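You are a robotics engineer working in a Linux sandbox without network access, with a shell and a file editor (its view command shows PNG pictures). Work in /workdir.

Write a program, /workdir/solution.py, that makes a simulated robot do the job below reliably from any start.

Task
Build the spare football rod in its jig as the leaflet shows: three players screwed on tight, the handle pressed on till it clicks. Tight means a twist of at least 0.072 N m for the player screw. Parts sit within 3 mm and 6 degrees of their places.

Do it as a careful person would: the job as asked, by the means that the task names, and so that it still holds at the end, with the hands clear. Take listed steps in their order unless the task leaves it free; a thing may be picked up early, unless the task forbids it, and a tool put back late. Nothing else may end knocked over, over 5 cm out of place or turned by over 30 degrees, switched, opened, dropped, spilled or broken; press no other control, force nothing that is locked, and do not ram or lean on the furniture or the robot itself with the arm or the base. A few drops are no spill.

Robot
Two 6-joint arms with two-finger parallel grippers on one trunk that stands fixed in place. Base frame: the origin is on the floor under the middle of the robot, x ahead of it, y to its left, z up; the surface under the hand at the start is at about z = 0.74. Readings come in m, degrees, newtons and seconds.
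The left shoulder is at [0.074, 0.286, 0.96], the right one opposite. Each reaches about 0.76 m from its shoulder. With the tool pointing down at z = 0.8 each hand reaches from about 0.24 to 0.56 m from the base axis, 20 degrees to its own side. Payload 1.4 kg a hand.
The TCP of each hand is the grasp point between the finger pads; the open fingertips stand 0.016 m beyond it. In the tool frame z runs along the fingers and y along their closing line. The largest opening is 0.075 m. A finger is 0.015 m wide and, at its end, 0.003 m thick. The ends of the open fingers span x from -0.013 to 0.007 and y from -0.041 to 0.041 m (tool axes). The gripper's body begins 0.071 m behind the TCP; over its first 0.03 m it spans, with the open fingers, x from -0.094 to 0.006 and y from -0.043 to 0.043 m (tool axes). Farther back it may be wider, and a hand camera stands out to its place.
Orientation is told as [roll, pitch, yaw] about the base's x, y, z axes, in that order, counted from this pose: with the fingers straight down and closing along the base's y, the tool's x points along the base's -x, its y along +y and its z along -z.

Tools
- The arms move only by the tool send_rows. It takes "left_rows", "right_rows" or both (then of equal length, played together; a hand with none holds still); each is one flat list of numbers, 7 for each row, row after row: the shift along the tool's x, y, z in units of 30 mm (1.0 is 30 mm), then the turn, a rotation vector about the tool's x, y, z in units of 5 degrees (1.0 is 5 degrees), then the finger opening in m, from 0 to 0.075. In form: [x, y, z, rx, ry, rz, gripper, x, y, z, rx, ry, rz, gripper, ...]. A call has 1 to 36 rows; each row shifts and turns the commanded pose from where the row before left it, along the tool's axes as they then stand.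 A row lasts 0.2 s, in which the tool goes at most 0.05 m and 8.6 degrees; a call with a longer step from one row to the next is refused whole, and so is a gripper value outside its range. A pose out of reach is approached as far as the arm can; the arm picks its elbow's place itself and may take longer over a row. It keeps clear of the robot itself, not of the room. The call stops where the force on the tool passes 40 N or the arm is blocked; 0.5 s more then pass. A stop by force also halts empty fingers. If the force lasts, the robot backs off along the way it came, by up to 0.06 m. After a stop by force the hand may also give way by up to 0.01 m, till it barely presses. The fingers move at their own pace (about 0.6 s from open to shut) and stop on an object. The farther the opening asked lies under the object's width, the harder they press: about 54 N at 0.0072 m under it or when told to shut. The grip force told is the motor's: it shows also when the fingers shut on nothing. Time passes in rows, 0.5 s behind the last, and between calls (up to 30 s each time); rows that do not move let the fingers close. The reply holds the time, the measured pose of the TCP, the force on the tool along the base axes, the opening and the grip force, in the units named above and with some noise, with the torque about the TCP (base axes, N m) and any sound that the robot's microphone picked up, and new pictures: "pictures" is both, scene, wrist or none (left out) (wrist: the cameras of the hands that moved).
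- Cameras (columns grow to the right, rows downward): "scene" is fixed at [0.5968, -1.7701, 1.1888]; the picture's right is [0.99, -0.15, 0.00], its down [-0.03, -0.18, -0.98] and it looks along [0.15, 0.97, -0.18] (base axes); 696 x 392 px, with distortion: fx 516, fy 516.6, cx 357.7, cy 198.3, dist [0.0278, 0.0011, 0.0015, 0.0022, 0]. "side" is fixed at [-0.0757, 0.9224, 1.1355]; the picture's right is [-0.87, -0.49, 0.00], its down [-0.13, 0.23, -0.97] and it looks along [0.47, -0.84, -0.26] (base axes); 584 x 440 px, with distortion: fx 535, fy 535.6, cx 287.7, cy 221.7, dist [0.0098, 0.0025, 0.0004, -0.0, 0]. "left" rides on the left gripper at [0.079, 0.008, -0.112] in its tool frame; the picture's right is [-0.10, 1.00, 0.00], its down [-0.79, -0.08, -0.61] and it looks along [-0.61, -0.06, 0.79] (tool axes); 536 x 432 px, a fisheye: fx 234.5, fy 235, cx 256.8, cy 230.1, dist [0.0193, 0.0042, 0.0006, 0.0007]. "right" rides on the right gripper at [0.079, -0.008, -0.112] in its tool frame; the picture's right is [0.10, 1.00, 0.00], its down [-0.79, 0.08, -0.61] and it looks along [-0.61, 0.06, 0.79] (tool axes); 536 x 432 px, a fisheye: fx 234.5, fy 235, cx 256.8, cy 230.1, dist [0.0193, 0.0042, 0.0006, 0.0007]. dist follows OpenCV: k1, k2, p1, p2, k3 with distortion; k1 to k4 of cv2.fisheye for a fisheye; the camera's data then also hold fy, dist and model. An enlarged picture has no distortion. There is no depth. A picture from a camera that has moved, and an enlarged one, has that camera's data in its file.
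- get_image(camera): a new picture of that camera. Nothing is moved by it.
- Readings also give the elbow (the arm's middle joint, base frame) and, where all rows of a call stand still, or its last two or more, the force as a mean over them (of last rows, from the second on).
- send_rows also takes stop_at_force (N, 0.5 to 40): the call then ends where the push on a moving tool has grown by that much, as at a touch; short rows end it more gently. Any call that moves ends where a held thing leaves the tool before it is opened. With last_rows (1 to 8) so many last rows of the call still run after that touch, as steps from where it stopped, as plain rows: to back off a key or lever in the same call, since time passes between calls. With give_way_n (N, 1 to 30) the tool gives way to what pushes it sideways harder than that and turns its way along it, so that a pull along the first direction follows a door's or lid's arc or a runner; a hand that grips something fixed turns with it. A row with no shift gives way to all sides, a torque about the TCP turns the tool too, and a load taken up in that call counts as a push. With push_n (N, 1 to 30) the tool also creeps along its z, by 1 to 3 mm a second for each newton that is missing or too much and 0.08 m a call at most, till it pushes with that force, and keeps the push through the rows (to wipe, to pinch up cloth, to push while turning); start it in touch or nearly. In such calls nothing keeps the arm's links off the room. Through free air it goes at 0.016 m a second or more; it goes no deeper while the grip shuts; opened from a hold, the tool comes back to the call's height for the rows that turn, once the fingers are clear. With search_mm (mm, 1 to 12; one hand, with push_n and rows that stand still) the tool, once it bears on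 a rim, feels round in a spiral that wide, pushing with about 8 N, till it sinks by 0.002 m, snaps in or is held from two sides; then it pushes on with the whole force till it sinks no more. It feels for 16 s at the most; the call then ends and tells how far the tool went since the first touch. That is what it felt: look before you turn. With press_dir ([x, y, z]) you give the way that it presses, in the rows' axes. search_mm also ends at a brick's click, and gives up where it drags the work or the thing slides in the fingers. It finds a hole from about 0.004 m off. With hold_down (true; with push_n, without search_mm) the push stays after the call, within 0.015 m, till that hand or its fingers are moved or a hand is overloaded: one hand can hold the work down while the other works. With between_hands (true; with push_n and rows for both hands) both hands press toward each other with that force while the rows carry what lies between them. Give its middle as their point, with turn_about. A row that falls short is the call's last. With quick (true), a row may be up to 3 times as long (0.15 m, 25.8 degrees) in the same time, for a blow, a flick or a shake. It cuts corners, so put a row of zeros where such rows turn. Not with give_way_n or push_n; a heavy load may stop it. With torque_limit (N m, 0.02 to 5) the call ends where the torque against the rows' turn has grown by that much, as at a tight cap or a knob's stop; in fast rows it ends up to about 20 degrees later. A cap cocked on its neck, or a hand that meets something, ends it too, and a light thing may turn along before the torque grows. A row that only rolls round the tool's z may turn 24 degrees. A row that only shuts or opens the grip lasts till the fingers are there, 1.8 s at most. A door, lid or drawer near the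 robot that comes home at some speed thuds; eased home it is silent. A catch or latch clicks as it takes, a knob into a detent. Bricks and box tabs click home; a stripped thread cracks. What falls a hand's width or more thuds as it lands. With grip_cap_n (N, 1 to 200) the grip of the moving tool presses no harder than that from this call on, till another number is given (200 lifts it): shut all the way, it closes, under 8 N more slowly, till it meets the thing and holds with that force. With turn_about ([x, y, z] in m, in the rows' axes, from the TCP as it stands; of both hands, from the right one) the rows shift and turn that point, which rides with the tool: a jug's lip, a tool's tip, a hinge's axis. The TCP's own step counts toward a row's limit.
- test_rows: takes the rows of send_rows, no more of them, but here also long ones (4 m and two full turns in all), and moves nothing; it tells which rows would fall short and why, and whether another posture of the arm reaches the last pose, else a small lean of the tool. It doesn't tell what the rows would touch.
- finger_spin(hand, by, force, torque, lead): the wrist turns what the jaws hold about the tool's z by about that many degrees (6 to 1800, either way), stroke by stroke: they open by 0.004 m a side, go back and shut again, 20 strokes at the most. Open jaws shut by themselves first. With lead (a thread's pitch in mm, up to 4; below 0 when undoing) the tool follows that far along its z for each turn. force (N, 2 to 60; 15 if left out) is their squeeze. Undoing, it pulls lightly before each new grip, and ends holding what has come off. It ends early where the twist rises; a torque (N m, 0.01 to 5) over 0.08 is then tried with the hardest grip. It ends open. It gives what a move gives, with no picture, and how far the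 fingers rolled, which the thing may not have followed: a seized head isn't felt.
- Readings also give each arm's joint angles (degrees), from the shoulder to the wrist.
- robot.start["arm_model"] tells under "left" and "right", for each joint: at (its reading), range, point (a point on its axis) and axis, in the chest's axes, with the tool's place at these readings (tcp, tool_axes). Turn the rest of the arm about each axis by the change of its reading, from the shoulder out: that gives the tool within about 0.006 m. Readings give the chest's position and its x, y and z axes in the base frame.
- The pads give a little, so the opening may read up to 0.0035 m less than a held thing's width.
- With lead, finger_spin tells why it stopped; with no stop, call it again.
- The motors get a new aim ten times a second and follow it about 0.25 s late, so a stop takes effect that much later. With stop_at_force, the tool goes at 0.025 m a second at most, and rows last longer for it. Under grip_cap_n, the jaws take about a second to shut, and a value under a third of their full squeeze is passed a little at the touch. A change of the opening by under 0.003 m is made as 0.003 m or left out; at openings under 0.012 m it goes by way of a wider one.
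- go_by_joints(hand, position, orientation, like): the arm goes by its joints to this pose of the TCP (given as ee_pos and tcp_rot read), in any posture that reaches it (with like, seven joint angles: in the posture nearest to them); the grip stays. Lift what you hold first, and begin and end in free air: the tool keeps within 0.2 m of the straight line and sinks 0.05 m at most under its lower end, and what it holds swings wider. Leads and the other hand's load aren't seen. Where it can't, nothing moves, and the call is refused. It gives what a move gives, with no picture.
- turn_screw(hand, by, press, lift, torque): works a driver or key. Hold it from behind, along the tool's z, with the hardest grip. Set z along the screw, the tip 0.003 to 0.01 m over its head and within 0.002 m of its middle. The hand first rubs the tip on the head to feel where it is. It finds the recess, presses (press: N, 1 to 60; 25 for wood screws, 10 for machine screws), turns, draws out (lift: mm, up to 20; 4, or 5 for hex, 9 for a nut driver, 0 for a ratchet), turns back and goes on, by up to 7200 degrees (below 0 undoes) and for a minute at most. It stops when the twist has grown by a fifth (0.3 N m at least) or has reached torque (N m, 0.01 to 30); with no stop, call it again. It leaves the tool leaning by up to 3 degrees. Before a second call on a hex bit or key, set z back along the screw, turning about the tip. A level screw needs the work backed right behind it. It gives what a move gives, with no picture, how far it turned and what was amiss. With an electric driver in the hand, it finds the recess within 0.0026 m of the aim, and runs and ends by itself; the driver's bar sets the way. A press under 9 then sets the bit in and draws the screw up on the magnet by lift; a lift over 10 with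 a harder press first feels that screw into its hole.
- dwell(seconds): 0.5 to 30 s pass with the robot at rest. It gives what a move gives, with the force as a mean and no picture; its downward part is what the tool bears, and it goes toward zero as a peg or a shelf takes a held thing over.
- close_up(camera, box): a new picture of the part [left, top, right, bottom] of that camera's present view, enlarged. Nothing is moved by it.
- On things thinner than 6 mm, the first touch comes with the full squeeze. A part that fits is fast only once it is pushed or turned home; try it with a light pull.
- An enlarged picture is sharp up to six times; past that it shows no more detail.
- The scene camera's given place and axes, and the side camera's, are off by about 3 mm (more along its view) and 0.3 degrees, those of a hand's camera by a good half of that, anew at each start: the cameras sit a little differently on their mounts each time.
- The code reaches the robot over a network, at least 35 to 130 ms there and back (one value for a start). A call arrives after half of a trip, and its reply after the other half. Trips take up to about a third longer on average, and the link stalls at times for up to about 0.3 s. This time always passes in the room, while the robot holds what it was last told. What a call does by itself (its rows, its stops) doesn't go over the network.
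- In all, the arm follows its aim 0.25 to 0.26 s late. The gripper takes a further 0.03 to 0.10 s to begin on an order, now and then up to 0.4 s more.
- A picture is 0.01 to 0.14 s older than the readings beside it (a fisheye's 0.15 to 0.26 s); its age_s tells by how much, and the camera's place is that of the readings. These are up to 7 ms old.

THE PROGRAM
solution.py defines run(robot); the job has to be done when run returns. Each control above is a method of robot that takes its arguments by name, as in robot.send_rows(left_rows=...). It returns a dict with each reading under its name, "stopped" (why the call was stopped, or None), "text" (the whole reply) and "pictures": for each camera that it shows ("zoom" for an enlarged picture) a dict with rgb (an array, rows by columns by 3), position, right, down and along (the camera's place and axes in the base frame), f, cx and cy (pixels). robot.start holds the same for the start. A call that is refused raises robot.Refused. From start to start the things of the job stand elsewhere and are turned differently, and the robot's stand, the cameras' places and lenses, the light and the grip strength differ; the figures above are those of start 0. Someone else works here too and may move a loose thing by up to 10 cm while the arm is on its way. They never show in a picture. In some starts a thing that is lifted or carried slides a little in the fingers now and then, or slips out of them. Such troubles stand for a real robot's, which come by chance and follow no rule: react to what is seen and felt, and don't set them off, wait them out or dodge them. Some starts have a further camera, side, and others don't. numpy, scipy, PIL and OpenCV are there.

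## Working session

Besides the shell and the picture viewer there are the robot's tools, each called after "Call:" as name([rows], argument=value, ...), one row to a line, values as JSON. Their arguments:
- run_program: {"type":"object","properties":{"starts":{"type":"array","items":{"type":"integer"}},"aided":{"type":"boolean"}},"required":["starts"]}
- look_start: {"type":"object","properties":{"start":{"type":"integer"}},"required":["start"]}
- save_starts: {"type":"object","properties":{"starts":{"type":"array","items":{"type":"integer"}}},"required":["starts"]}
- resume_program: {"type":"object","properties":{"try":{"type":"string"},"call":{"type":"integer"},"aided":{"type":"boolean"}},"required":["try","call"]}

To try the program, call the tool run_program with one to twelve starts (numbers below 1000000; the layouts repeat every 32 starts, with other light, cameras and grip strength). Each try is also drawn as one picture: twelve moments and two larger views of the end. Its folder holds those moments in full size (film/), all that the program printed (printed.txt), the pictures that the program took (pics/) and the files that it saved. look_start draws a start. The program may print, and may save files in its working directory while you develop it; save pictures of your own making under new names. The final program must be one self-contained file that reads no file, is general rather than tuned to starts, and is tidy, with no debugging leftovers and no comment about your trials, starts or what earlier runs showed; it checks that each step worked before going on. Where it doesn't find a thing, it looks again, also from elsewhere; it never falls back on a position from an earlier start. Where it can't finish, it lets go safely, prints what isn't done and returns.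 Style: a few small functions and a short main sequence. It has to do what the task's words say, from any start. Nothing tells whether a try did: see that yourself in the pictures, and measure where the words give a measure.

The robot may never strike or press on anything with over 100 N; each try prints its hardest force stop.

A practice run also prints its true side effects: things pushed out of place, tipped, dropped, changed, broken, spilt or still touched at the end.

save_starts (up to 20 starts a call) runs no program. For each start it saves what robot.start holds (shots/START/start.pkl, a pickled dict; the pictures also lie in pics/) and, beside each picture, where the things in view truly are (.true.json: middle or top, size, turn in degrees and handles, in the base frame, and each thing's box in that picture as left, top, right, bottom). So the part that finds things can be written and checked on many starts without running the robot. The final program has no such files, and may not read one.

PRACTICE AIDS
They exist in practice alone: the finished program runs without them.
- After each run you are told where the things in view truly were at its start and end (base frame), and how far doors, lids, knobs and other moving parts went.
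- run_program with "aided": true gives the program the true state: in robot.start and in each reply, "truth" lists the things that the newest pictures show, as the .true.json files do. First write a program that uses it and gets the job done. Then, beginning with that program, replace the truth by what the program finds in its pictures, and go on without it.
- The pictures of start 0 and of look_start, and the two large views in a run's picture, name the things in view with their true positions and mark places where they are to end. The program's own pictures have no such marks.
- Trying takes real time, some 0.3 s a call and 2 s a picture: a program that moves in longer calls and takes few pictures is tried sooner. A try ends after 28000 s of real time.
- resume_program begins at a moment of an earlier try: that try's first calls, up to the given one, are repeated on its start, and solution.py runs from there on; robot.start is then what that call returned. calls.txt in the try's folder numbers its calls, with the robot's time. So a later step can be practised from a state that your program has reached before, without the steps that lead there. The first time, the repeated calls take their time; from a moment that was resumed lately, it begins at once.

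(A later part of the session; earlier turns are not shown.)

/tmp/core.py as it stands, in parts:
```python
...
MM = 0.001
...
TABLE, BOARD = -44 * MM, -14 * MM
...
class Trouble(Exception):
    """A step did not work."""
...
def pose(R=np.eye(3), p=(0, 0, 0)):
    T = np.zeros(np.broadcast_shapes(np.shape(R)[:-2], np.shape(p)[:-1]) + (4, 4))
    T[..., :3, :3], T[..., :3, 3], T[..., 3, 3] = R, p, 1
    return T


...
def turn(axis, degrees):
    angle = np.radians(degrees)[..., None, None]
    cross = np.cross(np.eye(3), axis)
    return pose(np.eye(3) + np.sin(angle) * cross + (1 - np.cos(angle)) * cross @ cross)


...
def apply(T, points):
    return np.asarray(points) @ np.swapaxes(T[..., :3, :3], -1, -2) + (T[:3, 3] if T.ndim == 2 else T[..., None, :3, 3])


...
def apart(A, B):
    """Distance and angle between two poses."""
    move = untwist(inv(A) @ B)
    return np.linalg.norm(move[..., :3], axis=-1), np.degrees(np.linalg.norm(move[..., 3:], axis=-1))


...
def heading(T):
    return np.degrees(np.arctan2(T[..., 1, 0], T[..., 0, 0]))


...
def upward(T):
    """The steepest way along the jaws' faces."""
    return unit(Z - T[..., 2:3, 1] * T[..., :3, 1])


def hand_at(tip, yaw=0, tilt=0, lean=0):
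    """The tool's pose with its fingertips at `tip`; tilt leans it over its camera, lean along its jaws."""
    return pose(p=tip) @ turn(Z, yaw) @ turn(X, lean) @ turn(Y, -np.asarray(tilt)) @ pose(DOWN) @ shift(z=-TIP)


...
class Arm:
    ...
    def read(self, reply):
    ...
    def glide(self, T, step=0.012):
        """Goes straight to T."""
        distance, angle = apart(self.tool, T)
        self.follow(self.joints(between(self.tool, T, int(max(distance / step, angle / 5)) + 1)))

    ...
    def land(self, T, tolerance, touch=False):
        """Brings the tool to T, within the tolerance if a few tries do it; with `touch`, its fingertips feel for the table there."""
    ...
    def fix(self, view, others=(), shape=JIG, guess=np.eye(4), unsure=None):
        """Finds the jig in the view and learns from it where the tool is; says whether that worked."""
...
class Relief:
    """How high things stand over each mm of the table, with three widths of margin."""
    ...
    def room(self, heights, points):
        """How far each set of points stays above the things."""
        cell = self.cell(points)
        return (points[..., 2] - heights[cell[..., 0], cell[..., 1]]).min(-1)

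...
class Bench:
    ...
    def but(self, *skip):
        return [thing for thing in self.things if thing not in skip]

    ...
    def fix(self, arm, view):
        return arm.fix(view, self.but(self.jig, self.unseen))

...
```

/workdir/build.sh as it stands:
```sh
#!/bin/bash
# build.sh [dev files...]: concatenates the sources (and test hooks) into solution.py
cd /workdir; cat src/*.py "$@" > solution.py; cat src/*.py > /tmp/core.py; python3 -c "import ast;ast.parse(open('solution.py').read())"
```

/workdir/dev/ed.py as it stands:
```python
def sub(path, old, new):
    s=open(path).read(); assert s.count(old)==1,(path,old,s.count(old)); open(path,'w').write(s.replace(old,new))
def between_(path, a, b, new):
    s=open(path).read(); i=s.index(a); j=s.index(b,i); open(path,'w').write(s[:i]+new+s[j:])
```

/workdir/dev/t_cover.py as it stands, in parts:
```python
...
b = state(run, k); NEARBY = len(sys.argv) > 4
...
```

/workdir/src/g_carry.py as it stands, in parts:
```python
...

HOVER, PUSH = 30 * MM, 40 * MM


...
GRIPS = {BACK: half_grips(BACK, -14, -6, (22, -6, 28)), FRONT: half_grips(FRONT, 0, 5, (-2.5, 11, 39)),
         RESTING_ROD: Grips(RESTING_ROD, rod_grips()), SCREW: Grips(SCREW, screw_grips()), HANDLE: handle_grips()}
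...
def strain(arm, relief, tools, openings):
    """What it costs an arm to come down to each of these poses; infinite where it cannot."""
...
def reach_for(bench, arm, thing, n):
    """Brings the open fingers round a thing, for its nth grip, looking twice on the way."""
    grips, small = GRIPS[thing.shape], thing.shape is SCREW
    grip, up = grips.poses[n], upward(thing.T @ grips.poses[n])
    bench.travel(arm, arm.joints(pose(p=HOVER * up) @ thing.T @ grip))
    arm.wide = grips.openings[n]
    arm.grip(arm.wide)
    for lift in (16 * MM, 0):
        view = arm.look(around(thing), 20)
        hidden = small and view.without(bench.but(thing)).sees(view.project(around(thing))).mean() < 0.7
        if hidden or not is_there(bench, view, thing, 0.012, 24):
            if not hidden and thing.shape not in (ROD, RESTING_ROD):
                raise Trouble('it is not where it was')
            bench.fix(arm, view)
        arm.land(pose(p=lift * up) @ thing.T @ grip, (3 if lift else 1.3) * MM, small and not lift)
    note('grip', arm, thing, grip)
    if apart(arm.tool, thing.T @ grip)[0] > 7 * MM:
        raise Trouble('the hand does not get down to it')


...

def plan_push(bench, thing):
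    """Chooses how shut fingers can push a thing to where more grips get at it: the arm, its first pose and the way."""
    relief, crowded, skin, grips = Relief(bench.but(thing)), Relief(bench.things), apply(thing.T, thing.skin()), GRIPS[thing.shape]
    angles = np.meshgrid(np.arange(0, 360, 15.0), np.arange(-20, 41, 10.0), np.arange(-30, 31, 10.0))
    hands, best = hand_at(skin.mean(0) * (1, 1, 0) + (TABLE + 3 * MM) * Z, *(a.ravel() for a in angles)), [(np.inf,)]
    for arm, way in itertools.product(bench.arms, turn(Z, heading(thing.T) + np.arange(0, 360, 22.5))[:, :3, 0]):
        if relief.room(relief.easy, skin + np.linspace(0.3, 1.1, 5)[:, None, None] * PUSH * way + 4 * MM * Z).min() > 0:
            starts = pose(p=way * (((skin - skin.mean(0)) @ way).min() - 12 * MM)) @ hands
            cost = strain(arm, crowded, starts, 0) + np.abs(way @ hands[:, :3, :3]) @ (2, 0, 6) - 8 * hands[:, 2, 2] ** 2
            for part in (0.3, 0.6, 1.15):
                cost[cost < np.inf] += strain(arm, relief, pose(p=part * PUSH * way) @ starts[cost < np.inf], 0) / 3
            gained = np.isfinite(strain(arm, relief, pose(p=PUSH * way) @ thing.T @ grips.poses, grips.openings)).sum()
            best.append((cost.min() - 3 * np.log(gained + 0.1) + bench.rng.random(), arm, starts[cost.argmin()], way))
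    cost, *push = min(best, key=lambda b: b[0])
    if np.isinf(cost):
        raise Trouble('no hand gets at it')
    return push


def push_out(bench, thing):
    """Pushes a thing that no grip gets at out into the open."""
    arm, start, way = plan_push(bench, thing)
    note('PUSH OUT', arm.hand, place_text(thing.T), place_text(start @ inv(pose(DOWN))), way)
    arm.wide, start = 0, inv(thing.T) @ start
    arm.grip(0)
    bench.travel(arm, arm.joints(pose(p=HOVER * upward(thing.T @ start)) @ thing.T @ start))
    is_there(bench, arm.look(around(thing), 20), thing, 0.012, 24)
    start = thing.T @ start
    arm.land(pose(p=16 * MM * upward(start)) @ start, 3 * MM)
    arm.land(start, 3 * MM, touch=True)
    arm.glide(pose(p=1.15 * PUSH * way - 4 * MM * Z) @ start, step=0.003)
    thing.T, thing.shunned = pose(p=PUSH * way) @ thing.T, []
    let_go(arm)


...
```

```bash
cd /workdir; python3 - <<'EOF'
exec(open('/workdir/dev/ed.py').read())
sub('src/g_carry.py', "HOVER, PUSH = 30 * MM, 40 * MM\n", "HOVER, PUSH = 40 * MM, 35 * MM\n")
between_('src/g_carry.py', 'def plan_push(', 'def push_out(', '''def plan_push(bench, thing):
    """Chooses how the flat of the shut fingers can push a thing to where more grips get at it: the arm, its first pose and the way."""
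    relief, crowded, skin, grips = Relief(bench.but(thing)), Relief(bench.things), apply(thing.T, thing.skin()), GRIPS[thing.shape]
    middle, best = skin.mean(0) * (1, 1, 0) + (TABLE + 3 * MM) * Z, [(np.inf,)]
    yaw, tilt, lean = (a.ravel() for a in np.meshgrid((80, 90, 100, 260, 270, 280), np.arange(-25, 46, 5.0), np.arange(-35, 36, 5.0)))
    for arm, face, off in itertools.product(bench.arms, heading(thing.T) + np.arange(0, 360, 90), (0, 20, -20)):
        ahead, way = turn(Z, [face, face + off])[:, :3, 0]
        if relief.room(relief.easy, skin + np.linspace(0.3, 1.1, 5)[:, None, None] * PUSH * way + 4 * MM * Z).min() > 0:
            starts = hand_at(middle + ahead * (((skin - middle) @ ahead).min() - 9 * MM), face + yaw, tilt, lean)
            cost = strain(arm, crowded, starts, 0) + (np.abs(tilt) + 2 * np.abs(lean) + np.abs(yaw % 180 - 90) + abs(off)) / 10
            for part in (0.3, 0.6, 1.2):
                cost[cost < np.inf] += strain(arm, relief, pose(p=part * PUSH * way) @ starts[cost < np.inf], 0) / 3
            gained = np.isfinite(strain(arm, relief, pose(p=PUSH * way) @ thing.T @ grips.poses, grips.openings)).sum()
            best.append((cost.min() - 3 * np.log(gained + 0.1) + 2 * bench.rng.random(), arm, starts[cost.argmin()], way))
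    cost, *push = min(best, key=lambda b: b[0])
    if np.isinf(cost):
        raise Trouble('no hand gets at it')
    return push


''')
sub('src/g_carry.py', "arm.glide(pose(p=1.15 * PUSH * way - 4 * MM * Z) @ start, step=0.003)", "arm.glide(pose(p=1.25 * PUSH * way - 4 * MM * Z) @ start, step=0.003)")
sub('src/g_carry.py', '''    grip, up = grips.poses[n], upward(thing.T @ grips.poses[n])
''', '''    grip, up, planned = grips.poses[n], upward(thing.T @ grips.poses[n]), thing.T
''')
sub('src/g_carry.py', '''            bench.fix(arm, view)
        arm.land(pose(p=lift * up)''', '''            bench.fix(arm, view)
        if np.greater(apart(planned, thing.T), (0.013, 15)).any():
            thing.shunned = []
            raise Trouble('it has moved')
        arm.land(pose(p=lift * up)''')
EOF
./build.sh; timeout 570 python3 dev/t_cover.py 036_start4 12 200 near;  grep -c . runs/036_start*/notes.txt; grep -h "near screw" runs/036_start[013]/notes.txt runs/037_start4/notes.txt | awk '{print $(NF-5),$(NF-4),$NF}' | tr '\n' ';' | cut -c1-2500
```

```text
650 10
  56 -427  140 cost 17.9 right False 0.7s  push [-25.   0.  50.] [-0.8  0.6];
 121 -440  289 cost 35.8 right False 0.2s 
  51 -415  144 cost 17.9 right False 0.7s  push [-20.   0.  54.] [-0.8  0.6];
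 139 -445  226 cost inf left True 0.5s  NO PUSH
 163 -212  147 cost 18.6 right False 0.7s  push [ 36. -12. -42.] [-0.5 -0.8];
 183 -141  257 cost 35.9 right False 0.2s 
 122 -358  309 cost 20.0 right False 0.7s  push [-21. -14.  44.] [-0.3  0.9];
 118 -470   78 cost inf left True 0.4s  NO PUSH
 120 -497   81 cost inf left True 0.4s  NO PUSH
 122 -440  296 cost inf left True 0.4s  NO PUSH
 129 -485  132 cost inf left True 0.4s  NO PUSH
  43 -426    2 cost 13.1 right False 0.9s  push [-26. -14.   8.] [-0.  1.];
  19 -420  135 cost 18.8 right False 0.8s  push [-25.   5.  33.] [-0.7  0.7];
 126 -437  351 cost inf left True 0.5s  NO PUSH
 114 -145  118 cost 18.5 right False 0.8s  push [-27. -23. 129.] [-0.9 -0.5];
 121 -430   37 cost inf left True 0.4s  NO PUSH
bad 7 of 200
runs/036_start0/notes.txt:613
runs/036_start1/notes.txt:633
runs/036_start3/notes.txt:634
runs/036_start4/notes.txt:483
0.4 0. ];-0.9 0.2 ];-1. 0.1 ];2.2 0. ];-3.3 -0.1 ];-0.5 0. ];2.9 -0.4 ];-3.2 -0.2 ];0. -0. 0.];-0.2 -0.1 ];-0.4 0. ];-0.1 -0. ];-0.6 0. ];[0. 0. 0.];1.1 -0. ];-8.9 -5. ];-0.1 -0.1 ];-0.6 0. ];0.3 -0.4 ];-2.7 0.1 ];-0.5 -0.3 ];0.1 -0.2 ];1.7 -0.1 ];30.2 -3.7 175.5];-3.4 -0.3 ];-0.2 0.1 ];6.6 -25.1 95.7];7.4 23.4 -107.7];24.5 4.2 -171.5];0.5 -0. ];1.7 -0. ];-0.5 -0. ];-2.3 -0.1 ];-2. 0. ];-0.8 -0. ];1.8 0.1 ];-1.5 -0.3 ];29.5 0.6 -179.5];1.7 0. ];-1.7 -0.2 ];0.3 0. ];0.4 -0. ];-1.3 -0.1 ];0.2 0. ];0.5 0.3 ];2.4 0.1 ];-0.5 0. ];-1. -0. ];-1. 0. ];0.4 0.1 ];2.6 0. ];-1.5 -0. ];0.4 0. ];0.2 -0.1 ];-3.3 0. ];0.2 -0.1 ];0.1 -0.2 ];-1.7 0.3 ];0.7 -0.1 ];-2.5 -0. ];2. 0. ];-0.9 -0.1 ];-0.6 0.1 ];1.8 -0.1 ];-0.6 0.1 ];2.3 -0.5 ];-5.4 0. ];-2. 0. ];-0.8 -0.1 ];0.5 0.1 ];0.7 0.1 ];-1.4 -0.1 ];-0.2 0.1 ];-1. 0.1 ];2.2 -0.3 ];-4.1 0.4 ];0.2 0.2 ];0.7 -0.1 ];0.4 0. ];1.2 -0.1 ];-1. 0. ];-3.8 -0. ];2.3 -0.1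 ];0.2 0.1 ];2.1 -0. ];-0.6 -0.1 ];1.1 -1.8 ];-2. -0.4 ];7.6 -4.8 175.5];-1.7 -2.2 ];1.2 1.3 ];[-14.2 -19.3 63.8];-25.8 -3.2 ];0.8 0. ];[-18.9 -9.6 31.9];-7.6 -2.6 ];1.8 0.3 ];46.4 5.5 159.5];12.6 2.2 ];-1.6 -0.2 ];-2.7 -0.3 ];-0.3 0. ];
```

```bash
cd /workdir; ./build.sh dev/hooks.py; cp -r src dev/src_v4
```

```text
(no output)
```

Call:
run_program(starts=[2,5,6,7,8,9,10,11,32,33,35,36], aided=true)

```text
start 2: the program ran to its end; ended at 2941 s after 1410 calls; force stops 0; side effects: none; picture: runs/038_start2/film.png
truly, at the start (base frame, m): drilled steel rod middle [0.645, 0.197, 0.762], turned 89.0 degrees; player back half middle [0.329, 0.484, 0.749], turned -15.0 degrees; player front half middle [0.354, 0.066, 0.747], turned -66.0 degrees; player back half middle [0.358, 0.339, 0.749], turned 19.0 degrees; player front half middle [0.346, -0.051, 0.747], turned -73.0 degrees; player back half middle [0.343, 0.183, 0.749], turned 135.0 degrees; player front half middle [0.386, -0.362, 0.747], turned 80.0 degrees; player screw middle [0.346, -0.162, 0.743], turned -88.0 degrees; player screw middle [0.453, -0.29, 0.743], turned 148.0 degrees; rod handle middle [0.516, -0.16, 0.756], turned -110.0 degrees; electric cross screwdriver middle [0.55, -0.341, 0.899], turned 0.0 degrees; way bar (green end pushed in: it drives in; red: o middle [0.55, -0.345, 0.848], slid to 0.005 (shut -0.005, open 0.005); electric cross screwdriver shaft middle [0.55, -0.34, 0.795], turned to -0.0 degrees (shut 0.0, open 360.0); screw block middle [0.435, -0.19, 0.75], turned -90.0 degrees; tool block middle [0.55, -0.34, 0.775], turned 0.0 degrees
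truly, at the end (base frame, m): drilled steel rod middle [0.494, 0.111, 0.784], turned 27.0 degrees; player back half middle [0.475, 0.33, 0.779], turned -90.0 degrees; player front half middle [0.475, 0.33, 0.791], turned -90.0 degrees; player back half middle [0.475, 0.14, 0.779], turned -90.0 degrees; player front half middle [0.474, -0.05, 0.791], turned -91.0 degrees; player back half middle [0.475, -0.05, 0.779], turned -90.0 degrees; player front half middle [0.474, 0.14, 0.791], turned -90.0 degrees; player screw middle [0.495, 0.331, 0.786], turned -125.0 degrees; player screw middle [0.495, -0.05, 0.786], turned -94.0 degrees; rod handle middle [0.494, -0.194, 0.784], turned 165.0 degrees; cross screwdriver middle [0.483, 0.518, 0.755], turned -11.0 degrees; electric cross screwdriver middle [0.55, -0.341, 0.899], turned 0.0 degrees; way bar (green end pushed in: it drives in; red: o middle [0.55, -0.345, 0.848], slid to 0.005 (shut -0.005, open 0.005); electric cross screwdriver shaft middle [0.55, -0.34, 0.795], turned to -0.0 degrees (shut 0.0, open 360.0); tool block middle [0.55, -0.34, 0.775], turned 0.0 degrees; screw block middle [0.435, -0.19, 0.75], turned -90.0 degrees
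truly, parts that move: way bar (green end pushed in: it drives in; red: o slides from -5 (shut) to 5 (open) mm: 5 at the start, 5 to 5 on the way, 5 at the end; electric cross screwdriver shaft turns from 0 (shut) to 360 (open) degrees: -0 at the start, -0 to -0 on the way, -0 at the end
the left back half: no clear way was found
the rod: the hand does not get down to it
tightening the left screw: the arm was stopped: stopped in row 22 (left hand): the held thing left the tool; the commanded pose is now the measured one
tightening the middle screw: the arm was stopped: stopped in row 24 (left hand): the held thing left the tool; the commanded pose is now the measured one
tightening the middle screw: the arm was stopped: stopped in row 30 (left hand): the held thing left the tool; the commanded pose is now the measured one
The rod is built.

start 5: the program ran to its end; ended at 2356 s after 1276 calls; force stops 0; side effects: none; picture: runs/038_start5/film.png
truly, at the start (base frame, m): drilled steel rod middle [0.621, 0.259, 0.762], turned 95.0 degrees; player back half middle [0.35, 0.586, 0.749], turned 162.0 degrees; player front half middle [0.336, 0.13, 0.747], turned 2.0 degrees; player back half middle [0.357, 0.413, 0.749], turned -37.0 degrees; player front half middle [0.355, -0.022, 0.747], turned 19.0 degrees; player back half middle [0.345, 0.286, 0.749], turned 159.0 degrees; player front half middle [0.647, -0.137, 0.747], turned 78.0 degrees; player screw middle [0.348, -0.198, 0.743], turned 120.0 degrees; player screw middle [0.482, -0.019, 0.743], turned -110.0 degrees; player screw middle [0.424, -0.169, 0.743], turned 177.0 degrees; rod handle middle [0.51, -0.123, 0.756], turned -98.0 degrees; screw block middle [0.435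, -0.09, 0.75], turned -90.0 degrees; electric cross screwdriver middle [0.55, -0.241, 0.899], turned 0.0 degrees; way bar (green end pushed in: it drives in; red: o middle [0.55, -0.246, 0.848], slid to 0.005 (shut -0.005, open 0.005); electric cross screwdriver shaft middle [0.55, -0.24, 0.795], turned to -0.0 degrees (shut 0.0, open 360.0); tool block middle [0.55, -0.24, 0.775], turned 0.0 degrees
truly, at the end (base frame, m): drilled steel rod middle [0.495, 0.208, 0.784], turned 19.0 degrees; player back half middle [0.475, 0.24, 0.779], turned -90.0 degrees; player front half middle [0.475, 0.429, 0.791], turned -90.0 degrees; player back half middle [0.475, 0.43, 0.779], turned -90.0 degrees; player front half middle [0.475, 0.05, 0.791], turned -90.0 degrees; player back half middle [0.475, 0.05, 0.779], turned -90.0 degrees; player front half middle [0.475, 0.239, 0.791], turned -91.0 degrees; player screw middle [0.495, 0.05, 0.786], turned -27.0 degrees; player screw middle [0.495, 0.24, 0.786], turned 3.0 degrees; player screw middle [0.495, 0.43, 0.786], turned -160.0 degrees; rod handle middle [0.494, -0.097, 0.784], turned 0.0 degrees; cross screwdriver middle [0.509, 0.637, 0.755], turned -10.0 degrees
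truly, parts that move: way bar (green end pushed in: it drives in; red: o slides from -5 (shut) to 5 (open) mm: 5 at the start, 5 to 5 on the way, 5 at the end; electric cross screwdriver shaft turns from 0 (shut) to 360 (open) degrees: -0 at the start, -0 to -0 on the way, -0 at the end
making way for the rod: it has moved
making way for the rod: it has moved
making way for the rod: it has moved
making way for the rod: it has moved
The rod is built.

start 6: the program ran to its end; ended at 2892 s after 1582 calls; force stops 0; side effects: none; picture: runs/038_start6/film.png
truly, at the start (base frame, m): drilled steel rod middle [0.632, 0.113, 0.762], turned 86.0 degrees; player back half middle [0.334, 0.409, 0.749], turned 27.0 degrees; player front half middle [0.343, -0.108, 0.747], turned 63.0 degrees; player back half middle [0.344, 0.215, 0.749], turned 78.0 degrees; player front half middle [0.336, -0.213, 0.747], turned -74.0 degrees; player back half middle [0.339, 0.026, 0.749], turned 168.0 degrees; player front half middle [0.438, -0.428, 0.747], turned -145.0 degrees; player screw middle [0.426, -0.338, 0.743], turned -151.0 degrees; player screw middle [0.477, -0.211, 0.743], turned 170.0 degrees; rod handle middle [0.555, -0.205, 0.756], turned -72.0 degrees; screw block middle [0.435, -0.24, 0.75], turned -90.0 degrees; electric cross screwdriver middle [0.55, -0.391, 0.899], turned 0.0 degrees; tool block middle [0.55, -0.39, 0.775], turned 0.0 degrees; rod rest middle [0.632, 0.113, 0.751], turned -94.0 degrees
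truly, at the end (base frame, m): drilled steel rod middle [0.495, 0.06, 0.784], turned 53.0 degrees; player back half middle [0.475, 0.28, 0.779], turned -90.0 degrees; player front half middle [0.475, 0.28, 0.791], turned -90.0 degrees; player back half middle [0.475, 0.09, 0.779], turned -90.0 degrees; player front half middle [0.474, -0.1, 0.791], turned -90.0 degrees; player back half middle [0.475, -0.1, 0.779], turned -90.0 degrees; player front half middle [0.475, 0.089, 0.791], turned -91.0 degrees; rod handle middle [0.494, -0.245, 0.784], turned 179.0 degrees; electric cross screwdriver middle [0.55, -0.391, 0.899], turned 0.0 degrees; cross screwdriver middle [0.499, 0.473, 0.755], turned -1.0 degrees; way bar (green end pushed in: it drives in; red: o middle [0.55, -0.396, 0.848], slid to 0.005 (shut -0.005, open 0.005); screw block middle [0.435, -0.24, 0.75], turned -90.0 degrees; electric cross screwdriver shaft middle [0.55, -0.39, 0.795], turned to -0.0 degrees (shut 0.0, open 360.0); tool block middle [0.55, -0.39, 0.775], turned 0.0 degrees
truly, parts that move: electric cross screwdriver shaft turns from 0 (shut) to 360 (open) degrees: -0 at the start, -0 to -0 on the way, -0 at the end; way bar (green end pushed in: it drives in; red: o slides from -5 (shut) to 5 (open) mm: 5 at the start, 5 to 5 on the way, 5 at the end
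setting the left screw: it did not go in
setting the left screw: it did not go in
tightening the middle screw: the arm was stopped: stopped in row 17 (left hand): the held thing left the tool; the commanded pose is now the measured one
The rod is built.

start 7: the program ran to its end; ended at 2407 s after 1394 calls; force stops 0; side effects: none; picture: runs/038_start7/film.png
truly, at the start (base frame, m): drilled steel rod middle [0.605, 0.24, 0.762], turned 90.0 degrees; player back half middle [0.33, 0.541, 0.749], turned 0.0 degrees; player front half middle [0.356, 0.114, 0.747], turned -10.0 degrees; player back half middle [0.377, 0.261, 0.749], turned -17.0 degrees; player front half middle [0.365, -0.02, 0.747], turned -9.0 degrees; player back half middle [0.655, 0.168, 0.749], turned -180.0 degrees; player front half middle [0.368, -0.337, 0.747], turned -151.0 degrees; player screw middle [0.304, -0.142, 0.743], turned -69.0 degrees; player screw middle [0.502, -0.105, 0.743], turned 7.0 degrees; player screw middle [0.649, -0.056, 0.743], turned -115.0 degrees; rod handle middle [0.593, -0.159, 0.756], turned -73.0 degrees; screw block middle [0.435, -0.14, 0.75], turned -90.0 degrees; electric cross screwdriver middle [0.55, -0.291, 0.899], turned 0.0 degrees; cross screwdriver middle [0.478, 0.537, 0.755], turned 20.0 degrees; way bar (green end pushed in: it drives in; red: o middle [0.55, -0.296, 0.848], slid to 0.005 (shut -0.005, open 0.005); electric cross screwdriver shaft middle [0.55, -0.29, 0.795], turned to -0.0 degrees (shut 0.0, open 360.0)
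truly, at the end (base frame, m): drilled steel rod middle [0.495, 0.16, 0.784], turned 44.0 degrees; player back half middle [0.475, 0.38, 0.779], turned -90.0 degrees; player front half middle [0.475, 0.38, 0.791], turned -91.0 degrees; player back half middle [0.475, 0.0, 0.779], turned -90.0 degrees; player front half middle [0.475, 0.0, 0.791], turned -90.0 degrees; player back half middle [0.475, 0.19, 0.779], turned -90.0 degrees; player front half middle [0.475, 0.189, 0.791], turned -90.0 degrees; player screw middle [0.495, 0.0, 0.786], turned -174.0 degrees; player screw middle [0.495, 0.38, 0.786], turned -159.0 degrees; rod handle middle [0.494, -0.145, 0.784], turned 0.0 degrees; cross screwdriver middle [0.478, 0.537, 0.755], turned 20.0 degrees; electric cross screwdriver middle [0.55, -0.291, 0.899], turned 0.0 degrees; way bar (green end pushed in: it drives in; red: o middle [0.55, -0.296, 0.848], slid to 0.005 (shut -0.005, open 0.005); electric cross screwdriver shaft middle [0.55, -0.29, 0.795], turned to -0.0 degrees (shut 0.0, open 360.0)
truly, parts that move: way bar (green end pushed in: it drives in; red: o slides from -5 (shut) to 5 (open) mm: 5 at the start, 5 to 5 on the way, 5 at the end; electric cross screwdriver shaft turns from 0 (shut) to 360 (open) degrees: -0 at the start, -0 to -0 on the way, -0 at the end
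the left back half: it is not where it was
setting the middle screw: the fingers did not shut on it
tightening the right screw: the arm was stopped: stopped in row 15 (right hand): the held thing left the tool; the commanded pose is now the measured one
The rod is built.

start 8: the program ran to its end; ended at 2030 s after 1076 calls; force stops 0; side effects: none; picture: runs/038_start8/film.png
truly, at the start (base frame, m): drilled steel rod middle [0.628, 0.077, 0.762], turned 90.0 degrees; player back half middle [0.331, 0.53, 0.749], turned 176.0 degrees; player front half middle [0.347, -0.039, 0.747], turned -81.0 degrees; player back half middle [0.324, 0.357, 0.749], turned 1.0 degrees; player front half middle [0.349, -0.166, 0.747], turned 0.0 degrees; player back half middle [0.379, 0.093, 0.749], turned 10.0 degrees; player front half middle [0.354, -0.348, 0.747], turned -175.0 degrees; player screw middle [0.43, -0.426, 0.743], turned 162.0 degrees; player screw middle [0.405, -0.368, 0.743], turned 166.0 degrees; rod handle middle [0.522, -0.228, 0.756], turned -83.0 degrees; screw block middle [0.435, -0.24, 0.75], turned -90.0 degrees; electric cross screwdriver middle [0.55, -0.391, 0.899], turned 0.0 degrees; cross screwdriver middle [0.49, 0.481, 0.755], turned -23.0 degrees; way bar (green end pushed in: it drives in; red: o middle [0.55, -0.396, 0.848], slid to 0.005 (shut -0.005, open 0.005); electric cross screwdriver shaft middle [0.55, -0.39, 0.795], turned to -0.0 degrees (shut 0.0, open 360.0); tool block middle [0.55, -0.39, 0.775], turned 0.0 degrees
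truly, at the end (base frame, m): drilled steel rod middle [0.494, 0.06, 0.784], turned 47.0 degrees; player back half middle [0.475, 0.09, 0.779], turned -90.0 degrees; player front half middle [0.474, 0.279, 0.791], turned -90.0 degrees; player back half middle [0.475, 0.28, 0.779], turned -90.0 degrees; player front half middle [0.474, -0.101, 0.791], turned -91.0 degrees; player back half middle [0.475, -0.1, 0.779], turned -90.0 degrees; player front half middle [0.475, 0.09, 0.791], turned -90.0 degrees; player screw middle [0.495, -0.1, 0.786], turned 5.0 degrees; player screw middle [0.495, 0.28, 0.786], turned -27.0 degrees; rod handle middle [0.494, -0.245, 0.784], turned 179.0 degrees; cross screwdriver middle [0.49, 0.481, 0.755], turned -23.0 degrees; electric cross screwdriver middle [0.55, -0.391, 0.899], turned 0.0 degrees; way bar (green end pushed in: it drives in; red: o middle [0.55, -0.396, 0.848], slid to 0.005 (shut -0.005, open 0.005); screw block middle [0.435, -0.24, 0.75], turned -90.0 degrees; electric cross screwdriver shaft middle [0.55, -0.39, 0.795], turned to -0.0 degrees (shut 0.0, open 360.0); tool block middle [0.55, -0.39, 0.775], turned 0.0 degrees
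truly, parts that move: way bar (green end pushed in: it drives in; red: o slides from -5 (shut) to 5 (open) mm: 5 at the start, 5 to 5 on the way, 5 at the end; electric cross screwdriver shaft turns from 0 (shut) to 360 (open) degrees: -0 at the start, -0 to -0 on the way, -0 at the end
The rod is built.

start 9: the program ran to its end; ended at 2232 s after 1171 calls; force stops 0; side effects: none; picture: runs/038_start9/film.png
truly, at the start (base frame, m): drilled steel rod middle [0.596, 0.031, 0.762], turned 91.0 degrees; player back half middle [0.366, 0.405, 0.749], turned -1.0 degrees; player front half middle [0.362, -0.229, 0.747], turned 21.0 degrees; player back half middle [0.343, 0.222, 0.749], turned 94.0 degrees; player front half middle [0.302, -0.05, 0.747], turned -175.0 degrees; player back half middle [0.373, 0.109, 0.749], turned -154.0 degrees; player front half middle [0.296, -0.25, 0.747], turned -178.0 degrees; player screw middle [0.703, -0.131, 0.743], turned 107.0 degrees; player screw middle [0.42, -0.381, 0.743], turned -9.0 degrees; player screw middle [0.372, -0.399, 0.743], turned -153.0 degrees; rod handle middle [0.519, -0.328, 0.756], turned -81.0 degrees; screw block middle [0.435, -0.29, 0.75], turned -90.0 degrees; electric cross screwdriver middle [0.55, -0.441, 0.899], turned 0.0 degrees; way bar (green end pushed in: it drives in; red: o middle [0.55, -0.446, 0.848], slid to 0.005 (shut -0.005, open 0.005); cross screwdriver middle [0.536, 0.419, 0.755], turned -6.0 degrees; electric cross screwdriver shaft middle [0.55, -0.44, 0.795], turned to -0.0 degrees (shut 0.0, open 360.0)
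truly, at the end (base frame, m): drilled steel rod middle [0.495, 0.01, 0.784], turned 15.0 degrees; player back half middle [0.475, 0.23, 0.779], turned -90.0 degrees; player front half middle [0.475, -0.15, 0.791], turned -90.0 degrees; player back half middle [0.475, 0.04, 0.779], turned -90.0 degrees; player front half middle [0.475, 0.23, 0.791], turned -91.0 degrees; player back half middle [0.475, -0.15, 0.779], turned -89.0 degrees; player front half middle [0.475, 0.04, 0.791], turned -90.0 degrees; player screw middle [0.495, 0.04, 0.786], turned -58.0 degrees; player screw middle [0.495, -0.15, 0.786], turned -27.0 degrees; player screw middle [0.495, 0.23, 0.786], turned -10.0 degrees; rod handle middle [0.495, -0.295, 0.784], turned 177.0 degrees; electric cross screwdriver middle [0.55, -0.441, 0.899], turned 0.0 degrees; way bar (green end pushed in: it drives in; red: o middle [0.55, -0.446, 0.848], slid to 0.005 (shut -0.005, open 0.005); screw block middle [0.435, -0.29, 0.75], turned -90.0 degrees; electric cross screwdriver shaft middle [0.55, -0.44, 0.795], turned to -0.0 degrees (shut 0.0, open 360.0); cross screwdriver middle [0.536, 0.419, 0.755], turned -6.0 degrees
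truly, parts that move: way bar (green end pushed in: it drives in; red: o slides from -5 (shut) to 5 (open) mm: 5 at the start, 5 to 5 on the way, 5 at the end; electric cross screwdriver shaft turns from 0 (shut) to 360 (open) degrees: -0 at the start, -0 to -0 on the way, -0 at the end
the right back half: it did not go in
The rod is built.

start 10: the program ran to its end; ended at 2250 s after 1269 calls; force stops 2, the hardest at 61 N; side effects: none; picture: runs/038_start10/film.png
truly, at the start (base frame, m): drilled steel rod middle [0.674, 0.071, 0.762], turned 91.0 degrees; player back half middle [0.467, 0.413, 0.749], turned -75.0 degrees; player front half middle [0.383, -0.037, 0.747], turned -143.0 degrees; player back half middle [0.417, 0.281, 0.749], turned 17.0 degrees; player front half middle [0.405, -0.215, 0.747], turned -6.0 degrees; player back half middle [0.406, 0.089, 0.749], turned -151.0 degrees; player front half middle [0.468, -0.379, 0.747], turned 116.0 degrees; player screw middle [0.617, -0.13, 0.743], turned -178.0 degrees; player screw middle [0.488, -0.316, 0.743], turned -121.0 degrees; player screw middle [0.35, -0.177, 0.743], turned 140.0 degrees; rod handle middle [0.601, -0.274, 0.756], turned -93.0 degrees; screw block middle [0.485, -0.24, 0.75], turned -90.0 degrees; electric cross screwdriver middle [0.6, -0.391, 0.899], turned 0.0 degrees; way bar (green end pushed in: it drives in; red: o middle [0.6, -0.396, 0.848], slid to 0.005 (shut -0.005, open 0.005); electric cross screwdriver shaft middle [0.6, -0.39, 0.795], turned to -0.0 degrees (shut 0.0, open 360.0); tool block middle [0.6, -0.39, 0.775], turned 0.0 degrees
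truly, at the end (base frame, m): drilled steel rod middle [0.545, 0.06, 0.784], turned 25.0 degrees; player back half middle [0.525, 0.09, 0.779], turned -90.0 degrees; player front half middle [0.525, 0.28, 0.791], turned -90.0 degrees; player back half middle [0.525, 0.28, 0.779], turned -90.0 degrees; player front half middle [0.524, -0.1, 0.791], turned -91.0 degrees; player back half middle [0.525, -0.1, 0.779], turned -90.0 degrees; player front half middle [0.525, 0.09, 0.791], turned -90.0 degrees; player screw middle [0.545, 0.09, 0.786], turned -75.0 degrees; player screw middle [0.545, -0.1, 0.786], turned -61.0 degrees; player screw middle [0.545, 0.28, 0.786], turned -25.0 degrees; rod handle middle [0.544, -0.245, 0.784], turned 179.0 degrees; electric cross screwdriver middle [0.6, -0.391, 0.899], turned 0.0 degrees; way bar (green end pushed in: it drives in; red: o middle [0.6, -0.396, 0.848], slid to 0.005 (shut -0.005, open 0.005); screw block middle [0.485, -0.24, 0.75], turned -90.0 degrees
truly, parts that move: way bar (green end pushed in: it drives in; red: o slides from -5 (shut) to 5 (open) mm: 5 at the start, 5 to 5 on the way, 5 at the end; electric cross screwdriver shaft turns from 0 (shut) to 360 (open) degrees: -0 at the start, -0 to -0 on the way, -0 at the end
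tightening the right screw: the arm was stopped: stopped in row 14 (right hand): the force on the tool passed its limit at 61 N (the readings are from after the stop); the commanded pose is now the measured one
tightening the right screw: the arm was stopped: stopped in row 17 (right hand): the force on the tool passed its limit at 46 N (the readings are from after the stop); the commanded pose is now the measured one
tightening the right screw: the arm was stopped: stopped in row 20 (right hand): the held thing left the tool; the commanded pose is now the measured one
tightening the middle screw: the arm was stopped: stopped in row 8 (left hand): the held thing left the tool; the commanded pose is now the measured one
The rod is built.

start 11: the program ran to its end; ended at 2240 s after 1212 calls; force stops 0; side effects: none; picture: runs/038_start11/film.png
truly, at the start (base frame, m): drilled steel rod middle [0.687, 0.099, 0.762], turned 90.0 degrees; player back half middle [0.353, 0.219, 0.749], turned -20.0 degrees; player front half middle [0.359, -0.157, 0.747], turned -13.0 degrees; player back half middle [0.432, 0.254, 0.749], turned 174.0 degrees; player front half middle [0.427, -0.168, 0.747], turned 172.0 degrees; player back half middle [0.387, 0.063, 0.749], turned 127.0 degrees; player front half middle [0.4, -0.399, 0.747], turned 156.0 degrees; player screw middle [0.405, -0.297, 0.743], turned -98.0 degrees; player screw middle [0.633, -0.159, 0.743], turned -103.0 degrees; player screw middle [0.359, -0.017, 0.743], turned -109.0 degrees; rod handle middle [0.564, -0.224, 0.756], turned -78.0 degrees; screw block middle [0.485, -0.24, 0.75], turned -90.0 degrees; electric cross screwdriver middle [0.6, -0.391, 0.899], turned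 0.0 degrees; way bar (green end pushed in: it drives in; red: o middle [0.6, -0.396, 0.848], slid to 0.005 (shut -0.005, open 0.005); electric cross screwdriver shaft middle [0.6, -0.39, 0.795], turned to -0.0 degrees (shut 0.0, open 360.0); tool block middle [0.6, -0.39, 0.775], turned 0.0 degrees
truly, at the end (base frame, m): drilled steel rod middle [0.545, 0.06, 0.784], turned 23.0 degrees; player back half middle [0.525, 0.28, 0.779], turned -90.0 degrees; player front half middle [0.524, -0.099, 0.791], turned -90.0 degrees; player back half middle [0.525, 0.09, 0.779], turned -90.0 degrees; player front half middle [0.525, 0.28, 0.791], turned -90.0 degrees; player back half middle [0.525, -0.1, 0.779], turned -90.0 degrees; player front half middle [0.525, 0.089, 0.791], turned -91.0 degrees; player screw middle [0.545, -0.1, 0.786], turned -25.0 degrees; player screw middle [0.545, 0.28, 0.786], turned -69.0 degrees; rod handle middle [0.544, -0.245, 0.784], turned 179.0 degrees; electric cross screwdriver middle [0.6, -0.391, 0.899], turned 0.0 degrees; way bar (green end pushed in: it drives in; red: o middle [0.6, -0.396, 0.848], slid to 0.005 (shut -0.005, open 0.005); cross screwdriver middle [0.574, 0.472, 0.755], turned 16.0 degrees; screw block middle [0.485, -0.24, 0.75], turned -90.0 degrees
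truly, parts that move: way bar (green end pushed in: it drives in; red: o slides from -5 (shut) to 5 (open) mm: 5 at the start, 5 to 5 on the way, 5 at the end; electric cross screwdriver shaft turns from 0 (shut) to 360 (open) degrees: -0 at the start, -0 to -0 on the way, -0 at the end
setting the middle screw: the fingers did not shut on it
tightening the middle screw: the arm was stopped: stopped in row 23 (left hand): the held thing left the tool; the commanded pose is now the measured one
tightening the middle screw: the arm was stopped: stopped in row 7 (left hand): the held thing left the tool; the commanded pose is now the measured one
tightening the middle screw: the arm was stopped: stopped in row 28 (left hand): the held thing left the tool; the commanded pose is now the measured one
The rod is built.

start 32: the program ran to its end; ended at 2416 s after 1277 calls; force stops 0; side effects: none; picture: runs/038_start32/film.png
truly, at the start (base frame, m): drilled steel rod middle [0.651, 0.1, 0.762], turned 90.0 degrees; player back half middle [0.334, 0.305, 0.749], turned -4.0 degrees; player front half middle [0.36, -0.09, 0.747], turned -23.0 degrees; player back half middle [0.346, 0.144, 0.749], turned 101.0 degrees; player front half middle [0.631, -0.278, 0.747], turned 2.0 degrees; player back half middle [0.348, 0.067, 0.749], turned -78.0 degrees; player front half middle [0.373, -0.443, 0.747], turned 83.0 degrees; player screw middle [0.344, -0.223, 0.743], turned -136.0 degrees; player screw middle [0.288, -0.232, 0.743], turned -94.0 degrees; player screw middle [0.339, -0.278, 0.743], turned 148.0 degrees; rod handle middle [0.548, -0.288, 0.756], turned -107.0 degrees; screw block middle [0.435, -0.29, 0.75], turned -90.0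 degrees; electric cross screwdriver middle [0.55, -0.441, 0.899], turned 0.0 degrees; way bar (green end pushed in: it drives in; red: o middle [0.55, -0.445, 0.848], slid to 0.005 (shut -0.005, open 0.005); tool block middle [0.55, -0.44, 0.775], turned 0.0 degrees
truly, at the end (base frame, m): drilled steel rod middle [0.494, 0.011, 0.784], turned 51.0 degrees; player back half middle [0.475, 0.23, 0.779], turned -90.0 degrees; player front half middle [0.475, 0.23, 0.791], turned -90.0 degrees; player back half middle [0.475, 0.04, 0.779], turned -90.0 degrees; player front half middle [0.474, 0.04, 0.791], turned -90.0 degrees; player back half middle [0.475, -0.15, 0.779], turned -90.0 degrees; player front half middle [0.474, -0.15, 0.791], turned -90.0 degrees; player screw middle [0.495, 0.04, 0.786], turned -109.0 degrees; player screw middle [0.495, 0.23, 0.786], turned -24.0 degrees; player screw middle [0.495, -0.15, 0.786], turned -31.0 degrees; rod handle middle [0.494, -0.294, 0.784], turned 177.0 degrees; electric cross screwdriver middle [0.55, -0.441, 0.899], turned 0.0 degrees; cross screwdriver middle [0.481, 0.425, 0.755], turned 21.0 degrees; way bar (green end pushed in: it drives in; red: o middle [0.55, -0.445, 0.848], slid to 0.005 (shut -0.005, open 0.005); screw block middle [0.435, -0.29, 0.75], turned -90.0 degrees; electric cross screwdriver shaft middle [0.55, -0.44, 0.795], turned to -0.0 degrees (shut 0.0, open 360.0)
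truly, parts that move: way bar (green end pushed in: it drives in; red: o slides from -5 (shut) to 5 (open) mm: 5 at the start, 5 to 5 on the way, 5 at the end; electric cross screwdriver shaft turns from 0 (shut) to 360 (open) degrees: -0 at the start, -0 to -0 on the way, -0 at the end
setting the middle screw: no clear way was found
setting the middle screw: no clear way was found
setting the middle screw: no clear way was found
The rod is built.

start 33: the program ran to its end; ended at 2338 s after 1311 calls; force stops 0; side effects: none; picture: runs/038_start33/film.png
truly, at the start (base frame, m): drilled steel rod middle [0.632, 0.296, 0.762], turned 95.0 degrees; player back half middle [0.354, 0.423, 0.749], turned 157.0 degrees; player front half middle [0.304, -0.02, 0.747], turned 162.0 degrees; player back half middle [0.333, 0.276, 0.749], turned -153.0 degrees; player front half middle [0.382, -0.03, 0.747], turned 179.0 degrees; player back half middle [0.355, 0.115, 0.749], turned -135.0 degrees; player front half middle [0.355, -0.252, 0.747], turned -176.0 degrees; player screw middle [0.316, -0.123, 0.743], turned -150.0 degrees; rod handle middle [0.528, -0.181, 0.756], turned -71.0 degrees; screw block middle [0.435, -0.14, 0.75], turned -90.0 degrees; electric cross screwdriver middle [0.55, -0.291, 0.899], turned 0.0 degrees; way bar (green end pushed in: it drives in; red: o middle [0.55, -0.296, 0.848], slid to 0.005 (shut -0.005, open 0.005); electric cross screwdriver shaft middle [0.55, -0.29, 0.795], turned to -0.0 degrees (shut 0.0, open 360.0); tool block middle [0.55, -0.29, 0.775], turned 0.0 degrees; rod rest middle [0.632, 0.296, 0.751], turned -85.0 degrees
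truly, at the end (base frame, m): drilled steel rod middle [0.495, 0.16, 0.784], turned 0.0 degrees; player back half middle [0.475, 0.19, 0.779], turned -90.0 degrees; player front half middle [0.474, 0.38, 0.791], turned -90.0 degrees; player back half middle [0.475, 0.38, 0.779], turned -90.0 degrees; player front half middle [0.475, 0.19, 0.791], turned -90.0 degrees; player back half middle [0.475, 0.0, 0.779], turned -90.0 degrees; player front half middle [0.475, 0.0, 0.791], turned -90.0 degrees; player screw middle [0.495, 0.38, 0.786], turned -21.0 degrees; rod handle middle [0.496, -0.145, 0.784], turned 0.0 degrees; cross screwdriver middle [0.48, 0.545, 0.755], turned 0.0 degrees; electric cross screwdriver middle [0.55, -0.291, 0.899], turned 0.0 degrees; way bar (green end pushed in: it drives in; red: o middle [0.55, -0.296, 0.848], slid to 0.005 (shut -0.005, open 0.005); electric cross screwdriver shaft middle [0.55, -0.29, 0.795], turned to -0.0 degrees (shut 0.0, open 360.0)
truly, parts that move: way bar (green end pushed in: it drives in; red: o slides from -5 (shut) to 5 (open) mm: 5 at the start, 5 to 5 on the way, 5 at the end; electric cross screwdriver shaft turns from 0 (shut) to 360 (open) degrees: -0 at the start, -0 to -0 on the way, -0 at the end
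setting the right screw: no clear way was found
setting the right screw: a pose is out of reach
tightening the right screw: the arm was stopped: stopped in row 18 (left hand): the held thing left the tool; the commanded pose is now the measured one
The rod is built.

start 35: the program ran to its end; ended at 2299 s after 1234 calls; force stops 0; side effects: none; picture: runs/038_start35/film.png
truly, at the start (base frame, m): drilled steel rod middle [0.58, 0.068, 0.762], turned 92.0 degrees; player back half middle [0.253, 0.509, 0.749], turned -171.0 degrees; player front half middle [0.298, -0.001, 0.747], turned 83.0 degrees; player back half middle [0.292, 0.311, 0.749], turned -18.0 degrees; player front half middle [0.293, -0.204, 0.747], turned 65.0 degrees; player back half middle [0.332, 0.117, 0.749], turned -176.0 degrees; player front half middle [0.355, -0.404, 0.747], turned -106.0 degrees; player screw middle [0.285, -0.12, 0.743], turned 143.0 degrees; player screw middle [0.258, -0.32, 0.743], turned 118.0 degrees; player screw middle [0.337, -0.304, 0.743], turned 166.0 degrees; rod handle middle [0.517, -0.234, 0.756], turned -95.0 degrees; screw block middle [0.385, -0.24, 0.75], turned -90.0 degrees; electric cross screwdriver middle [0.5, -0.391, 0.899], turned 0.0 degrees; cross screwdriver middle [0.408, 0.484, 0.755], turned -17.0 degrees; way bar (green end pushed in: it drives in; red: o middle [0.5, -0.396, 0.848], slid to 0.005 (shut -0.005, open 0.005); electric cross screwdriver shaft middle [0.5, -0.39, 0.795], turned to -0.0 degrees (shut 0.0, open 360.0)
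truly, at the end (base frame, m): drilled steel rod middle [0.444, 0.061, 0.784], turned 44.0 degrees; player back half middle [0.425, 0.09, 0.779], turned -90.0 degrees; player front half middle [0.424, 0.279, 0.791], turned -90.0 degrees; player back half middle [0.425, 0.28, 0.779], turned -90.0 degrees; player front half middle [0.424, 0.09, 0.791], turned -90.0 degrees; player back half middle [0.425, -0.1, 0.779], turned -90.0 degrees; player front half middle [0.424, -0.099, 0.791], turned -90.0 degrees; player screw middle [0.445, 0.28, 0.786], turned -71.0 degrees; player screw middle [0.444, 0.09, 0.786], turned 67.0 degrees; player screw middle [0.445, -0.1, 0.786], turned -23.0 degrees; rod handle middle [0.444, -0.244, 0.784], turned 178.0 degrees; cross screwdriver middle [0.408, 0.484, 0.755], turned -17.0 degrees; electric cross screwdriver middle [0.5, -0.391, 0.899], turned 0.0 degrees; way bar (green end pushed in: it drives in; red: o middle [0.5, -0.396, 0.848], slid to 0.005 (shut -0.005, open 0.005); electric cross screwdriver shaft middle [0.5, -0.39, 0.795], turned to -0.0 degrees (shut 0.0, open 360.0); tool block middle [0.5, -0.39, 0.775], turned 0.0 degrees
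truly, parts that move: way bar (green end pushed in: it drives in; red: o slides from -5 (shut) to 5 (open) mm: 5 at the start, 5 to 5 on the way, 5 at the end; electric cross screwdriver shaft turns from 0 (shut) to 360 (open) degrees: -0 at the start, -0 to -0 on the way, -0 at the end
setting the middle screw: it did not go in
tightening the right screw: the arm was stopped: stopped in row 6 (right hand): the held thing left the tool; the commanded pose is now the measured one
The rod is built.

start 36: the program ran to its end; ended at 2209 s after 1191 calls; force stops 0; side effects: none; picture: runs/038_start36/film.png
truly, at the start (base frame, m): drilled steel rod middle [0.65, 0.127, 0.762], turned 89.0 degrees; player back half middle [0.333, 0.453, 0.749], turned 18.0 degrees; player front half middle [0.361, 0.014, 0.747], turned -109.0 degrees; player back half middle [0.314, 0.296, 0.749], turned 20.0 degrees; player front half middle [0.331, -0.149, 0.747], turned -177.0 degrees; player back half middle [0.349, 0.136, 0.749], turned -110.0 degrees; player front half middle [0.428, -0.367, 0.747], turned -142.0 degrees; rod handle middle [0.554, -0.236, 0.756], turned -64.0 degrees; screw block middle [0.435, -0.24, 0.75], turned -90.0 degrees; electric cross screwdriver middle [0.55, -0.391, 0.899], turned 0.0 degrees; way bar (green end pushed in: it drives in; red: o middle [0.55, -0.396, 0.848], slid to 0.005 (shut -0.005, open 0.005); electric cross screwdriver shaft middle [0.55, -0.39, 0.795], turned to -0.0 degrees (shut 0.0, open 360.0); cross screwdriver middle [0.505, 0.474, 0.755], turned -11.0 degrees; tool block middle [0.55, -0.39, 0.775], turned 0.0 degrees
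truly, at the end (base frame, m): drilled steel rod middle [0.494, 0.06, 0.784], turned 20.0 degrees; player back half middle [0.475, 0.09, 0.779], turned -90.0 degrees; player front half middle [0.475, 0.28, 0.791], turned -90.0 degrees; player back half middle [0.474, -0.1, 0.779], turned -90.0 degrees; player front half middle [0.474, 0.09, 0.791], turned -89.0 degrees; player back half middle [0.475, 0.28, 0.779], turned -89.0 degrees; player front half middle [0.474, -0.099, 0.791], turned -90.0 degrees; player screw middle [0.495, -0.1, 0.786], turned -32.0 degrees; rod handle middle [0.494, -0.245, 0.784], turned 177.0 degrees; electric cross screwdriver middle [0.55, -0.391, 0.899], turned 0.0 degrees; cross screwdriver middle [0.505, 0.474, 0.755], turned -11.0 degrees; way bar (green end pushed in: it drives in; red: o middle [0.55, -0.396, 0.848], slid to 0.005 (shut -0.005, open 0.005); screw block middle [0.435, -0.24, 0.75], turned -90.0 degrees; electric cross screwdriver shaft middle [0.55, -0.39, 0.795], turned to -0.0 degrees (shut 0.0, open 360.0); tool block middle [0.55, -0.39, 0.775], turned 0.0 degrees
truly, parts that move: way bar (green end pushed in: it drives in; red: o slides from -5 (shut) to 5 (open) mm: 5 at the start, 5 to 5 on the way, 5 at the end; electric cross screwdriver shaft turns from 0 (shut) to 360 (open) degrees: -0 at the start, -0 to -0 on the way, -0 at the end
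the right back half: it is not where it was
The rod is built.
```

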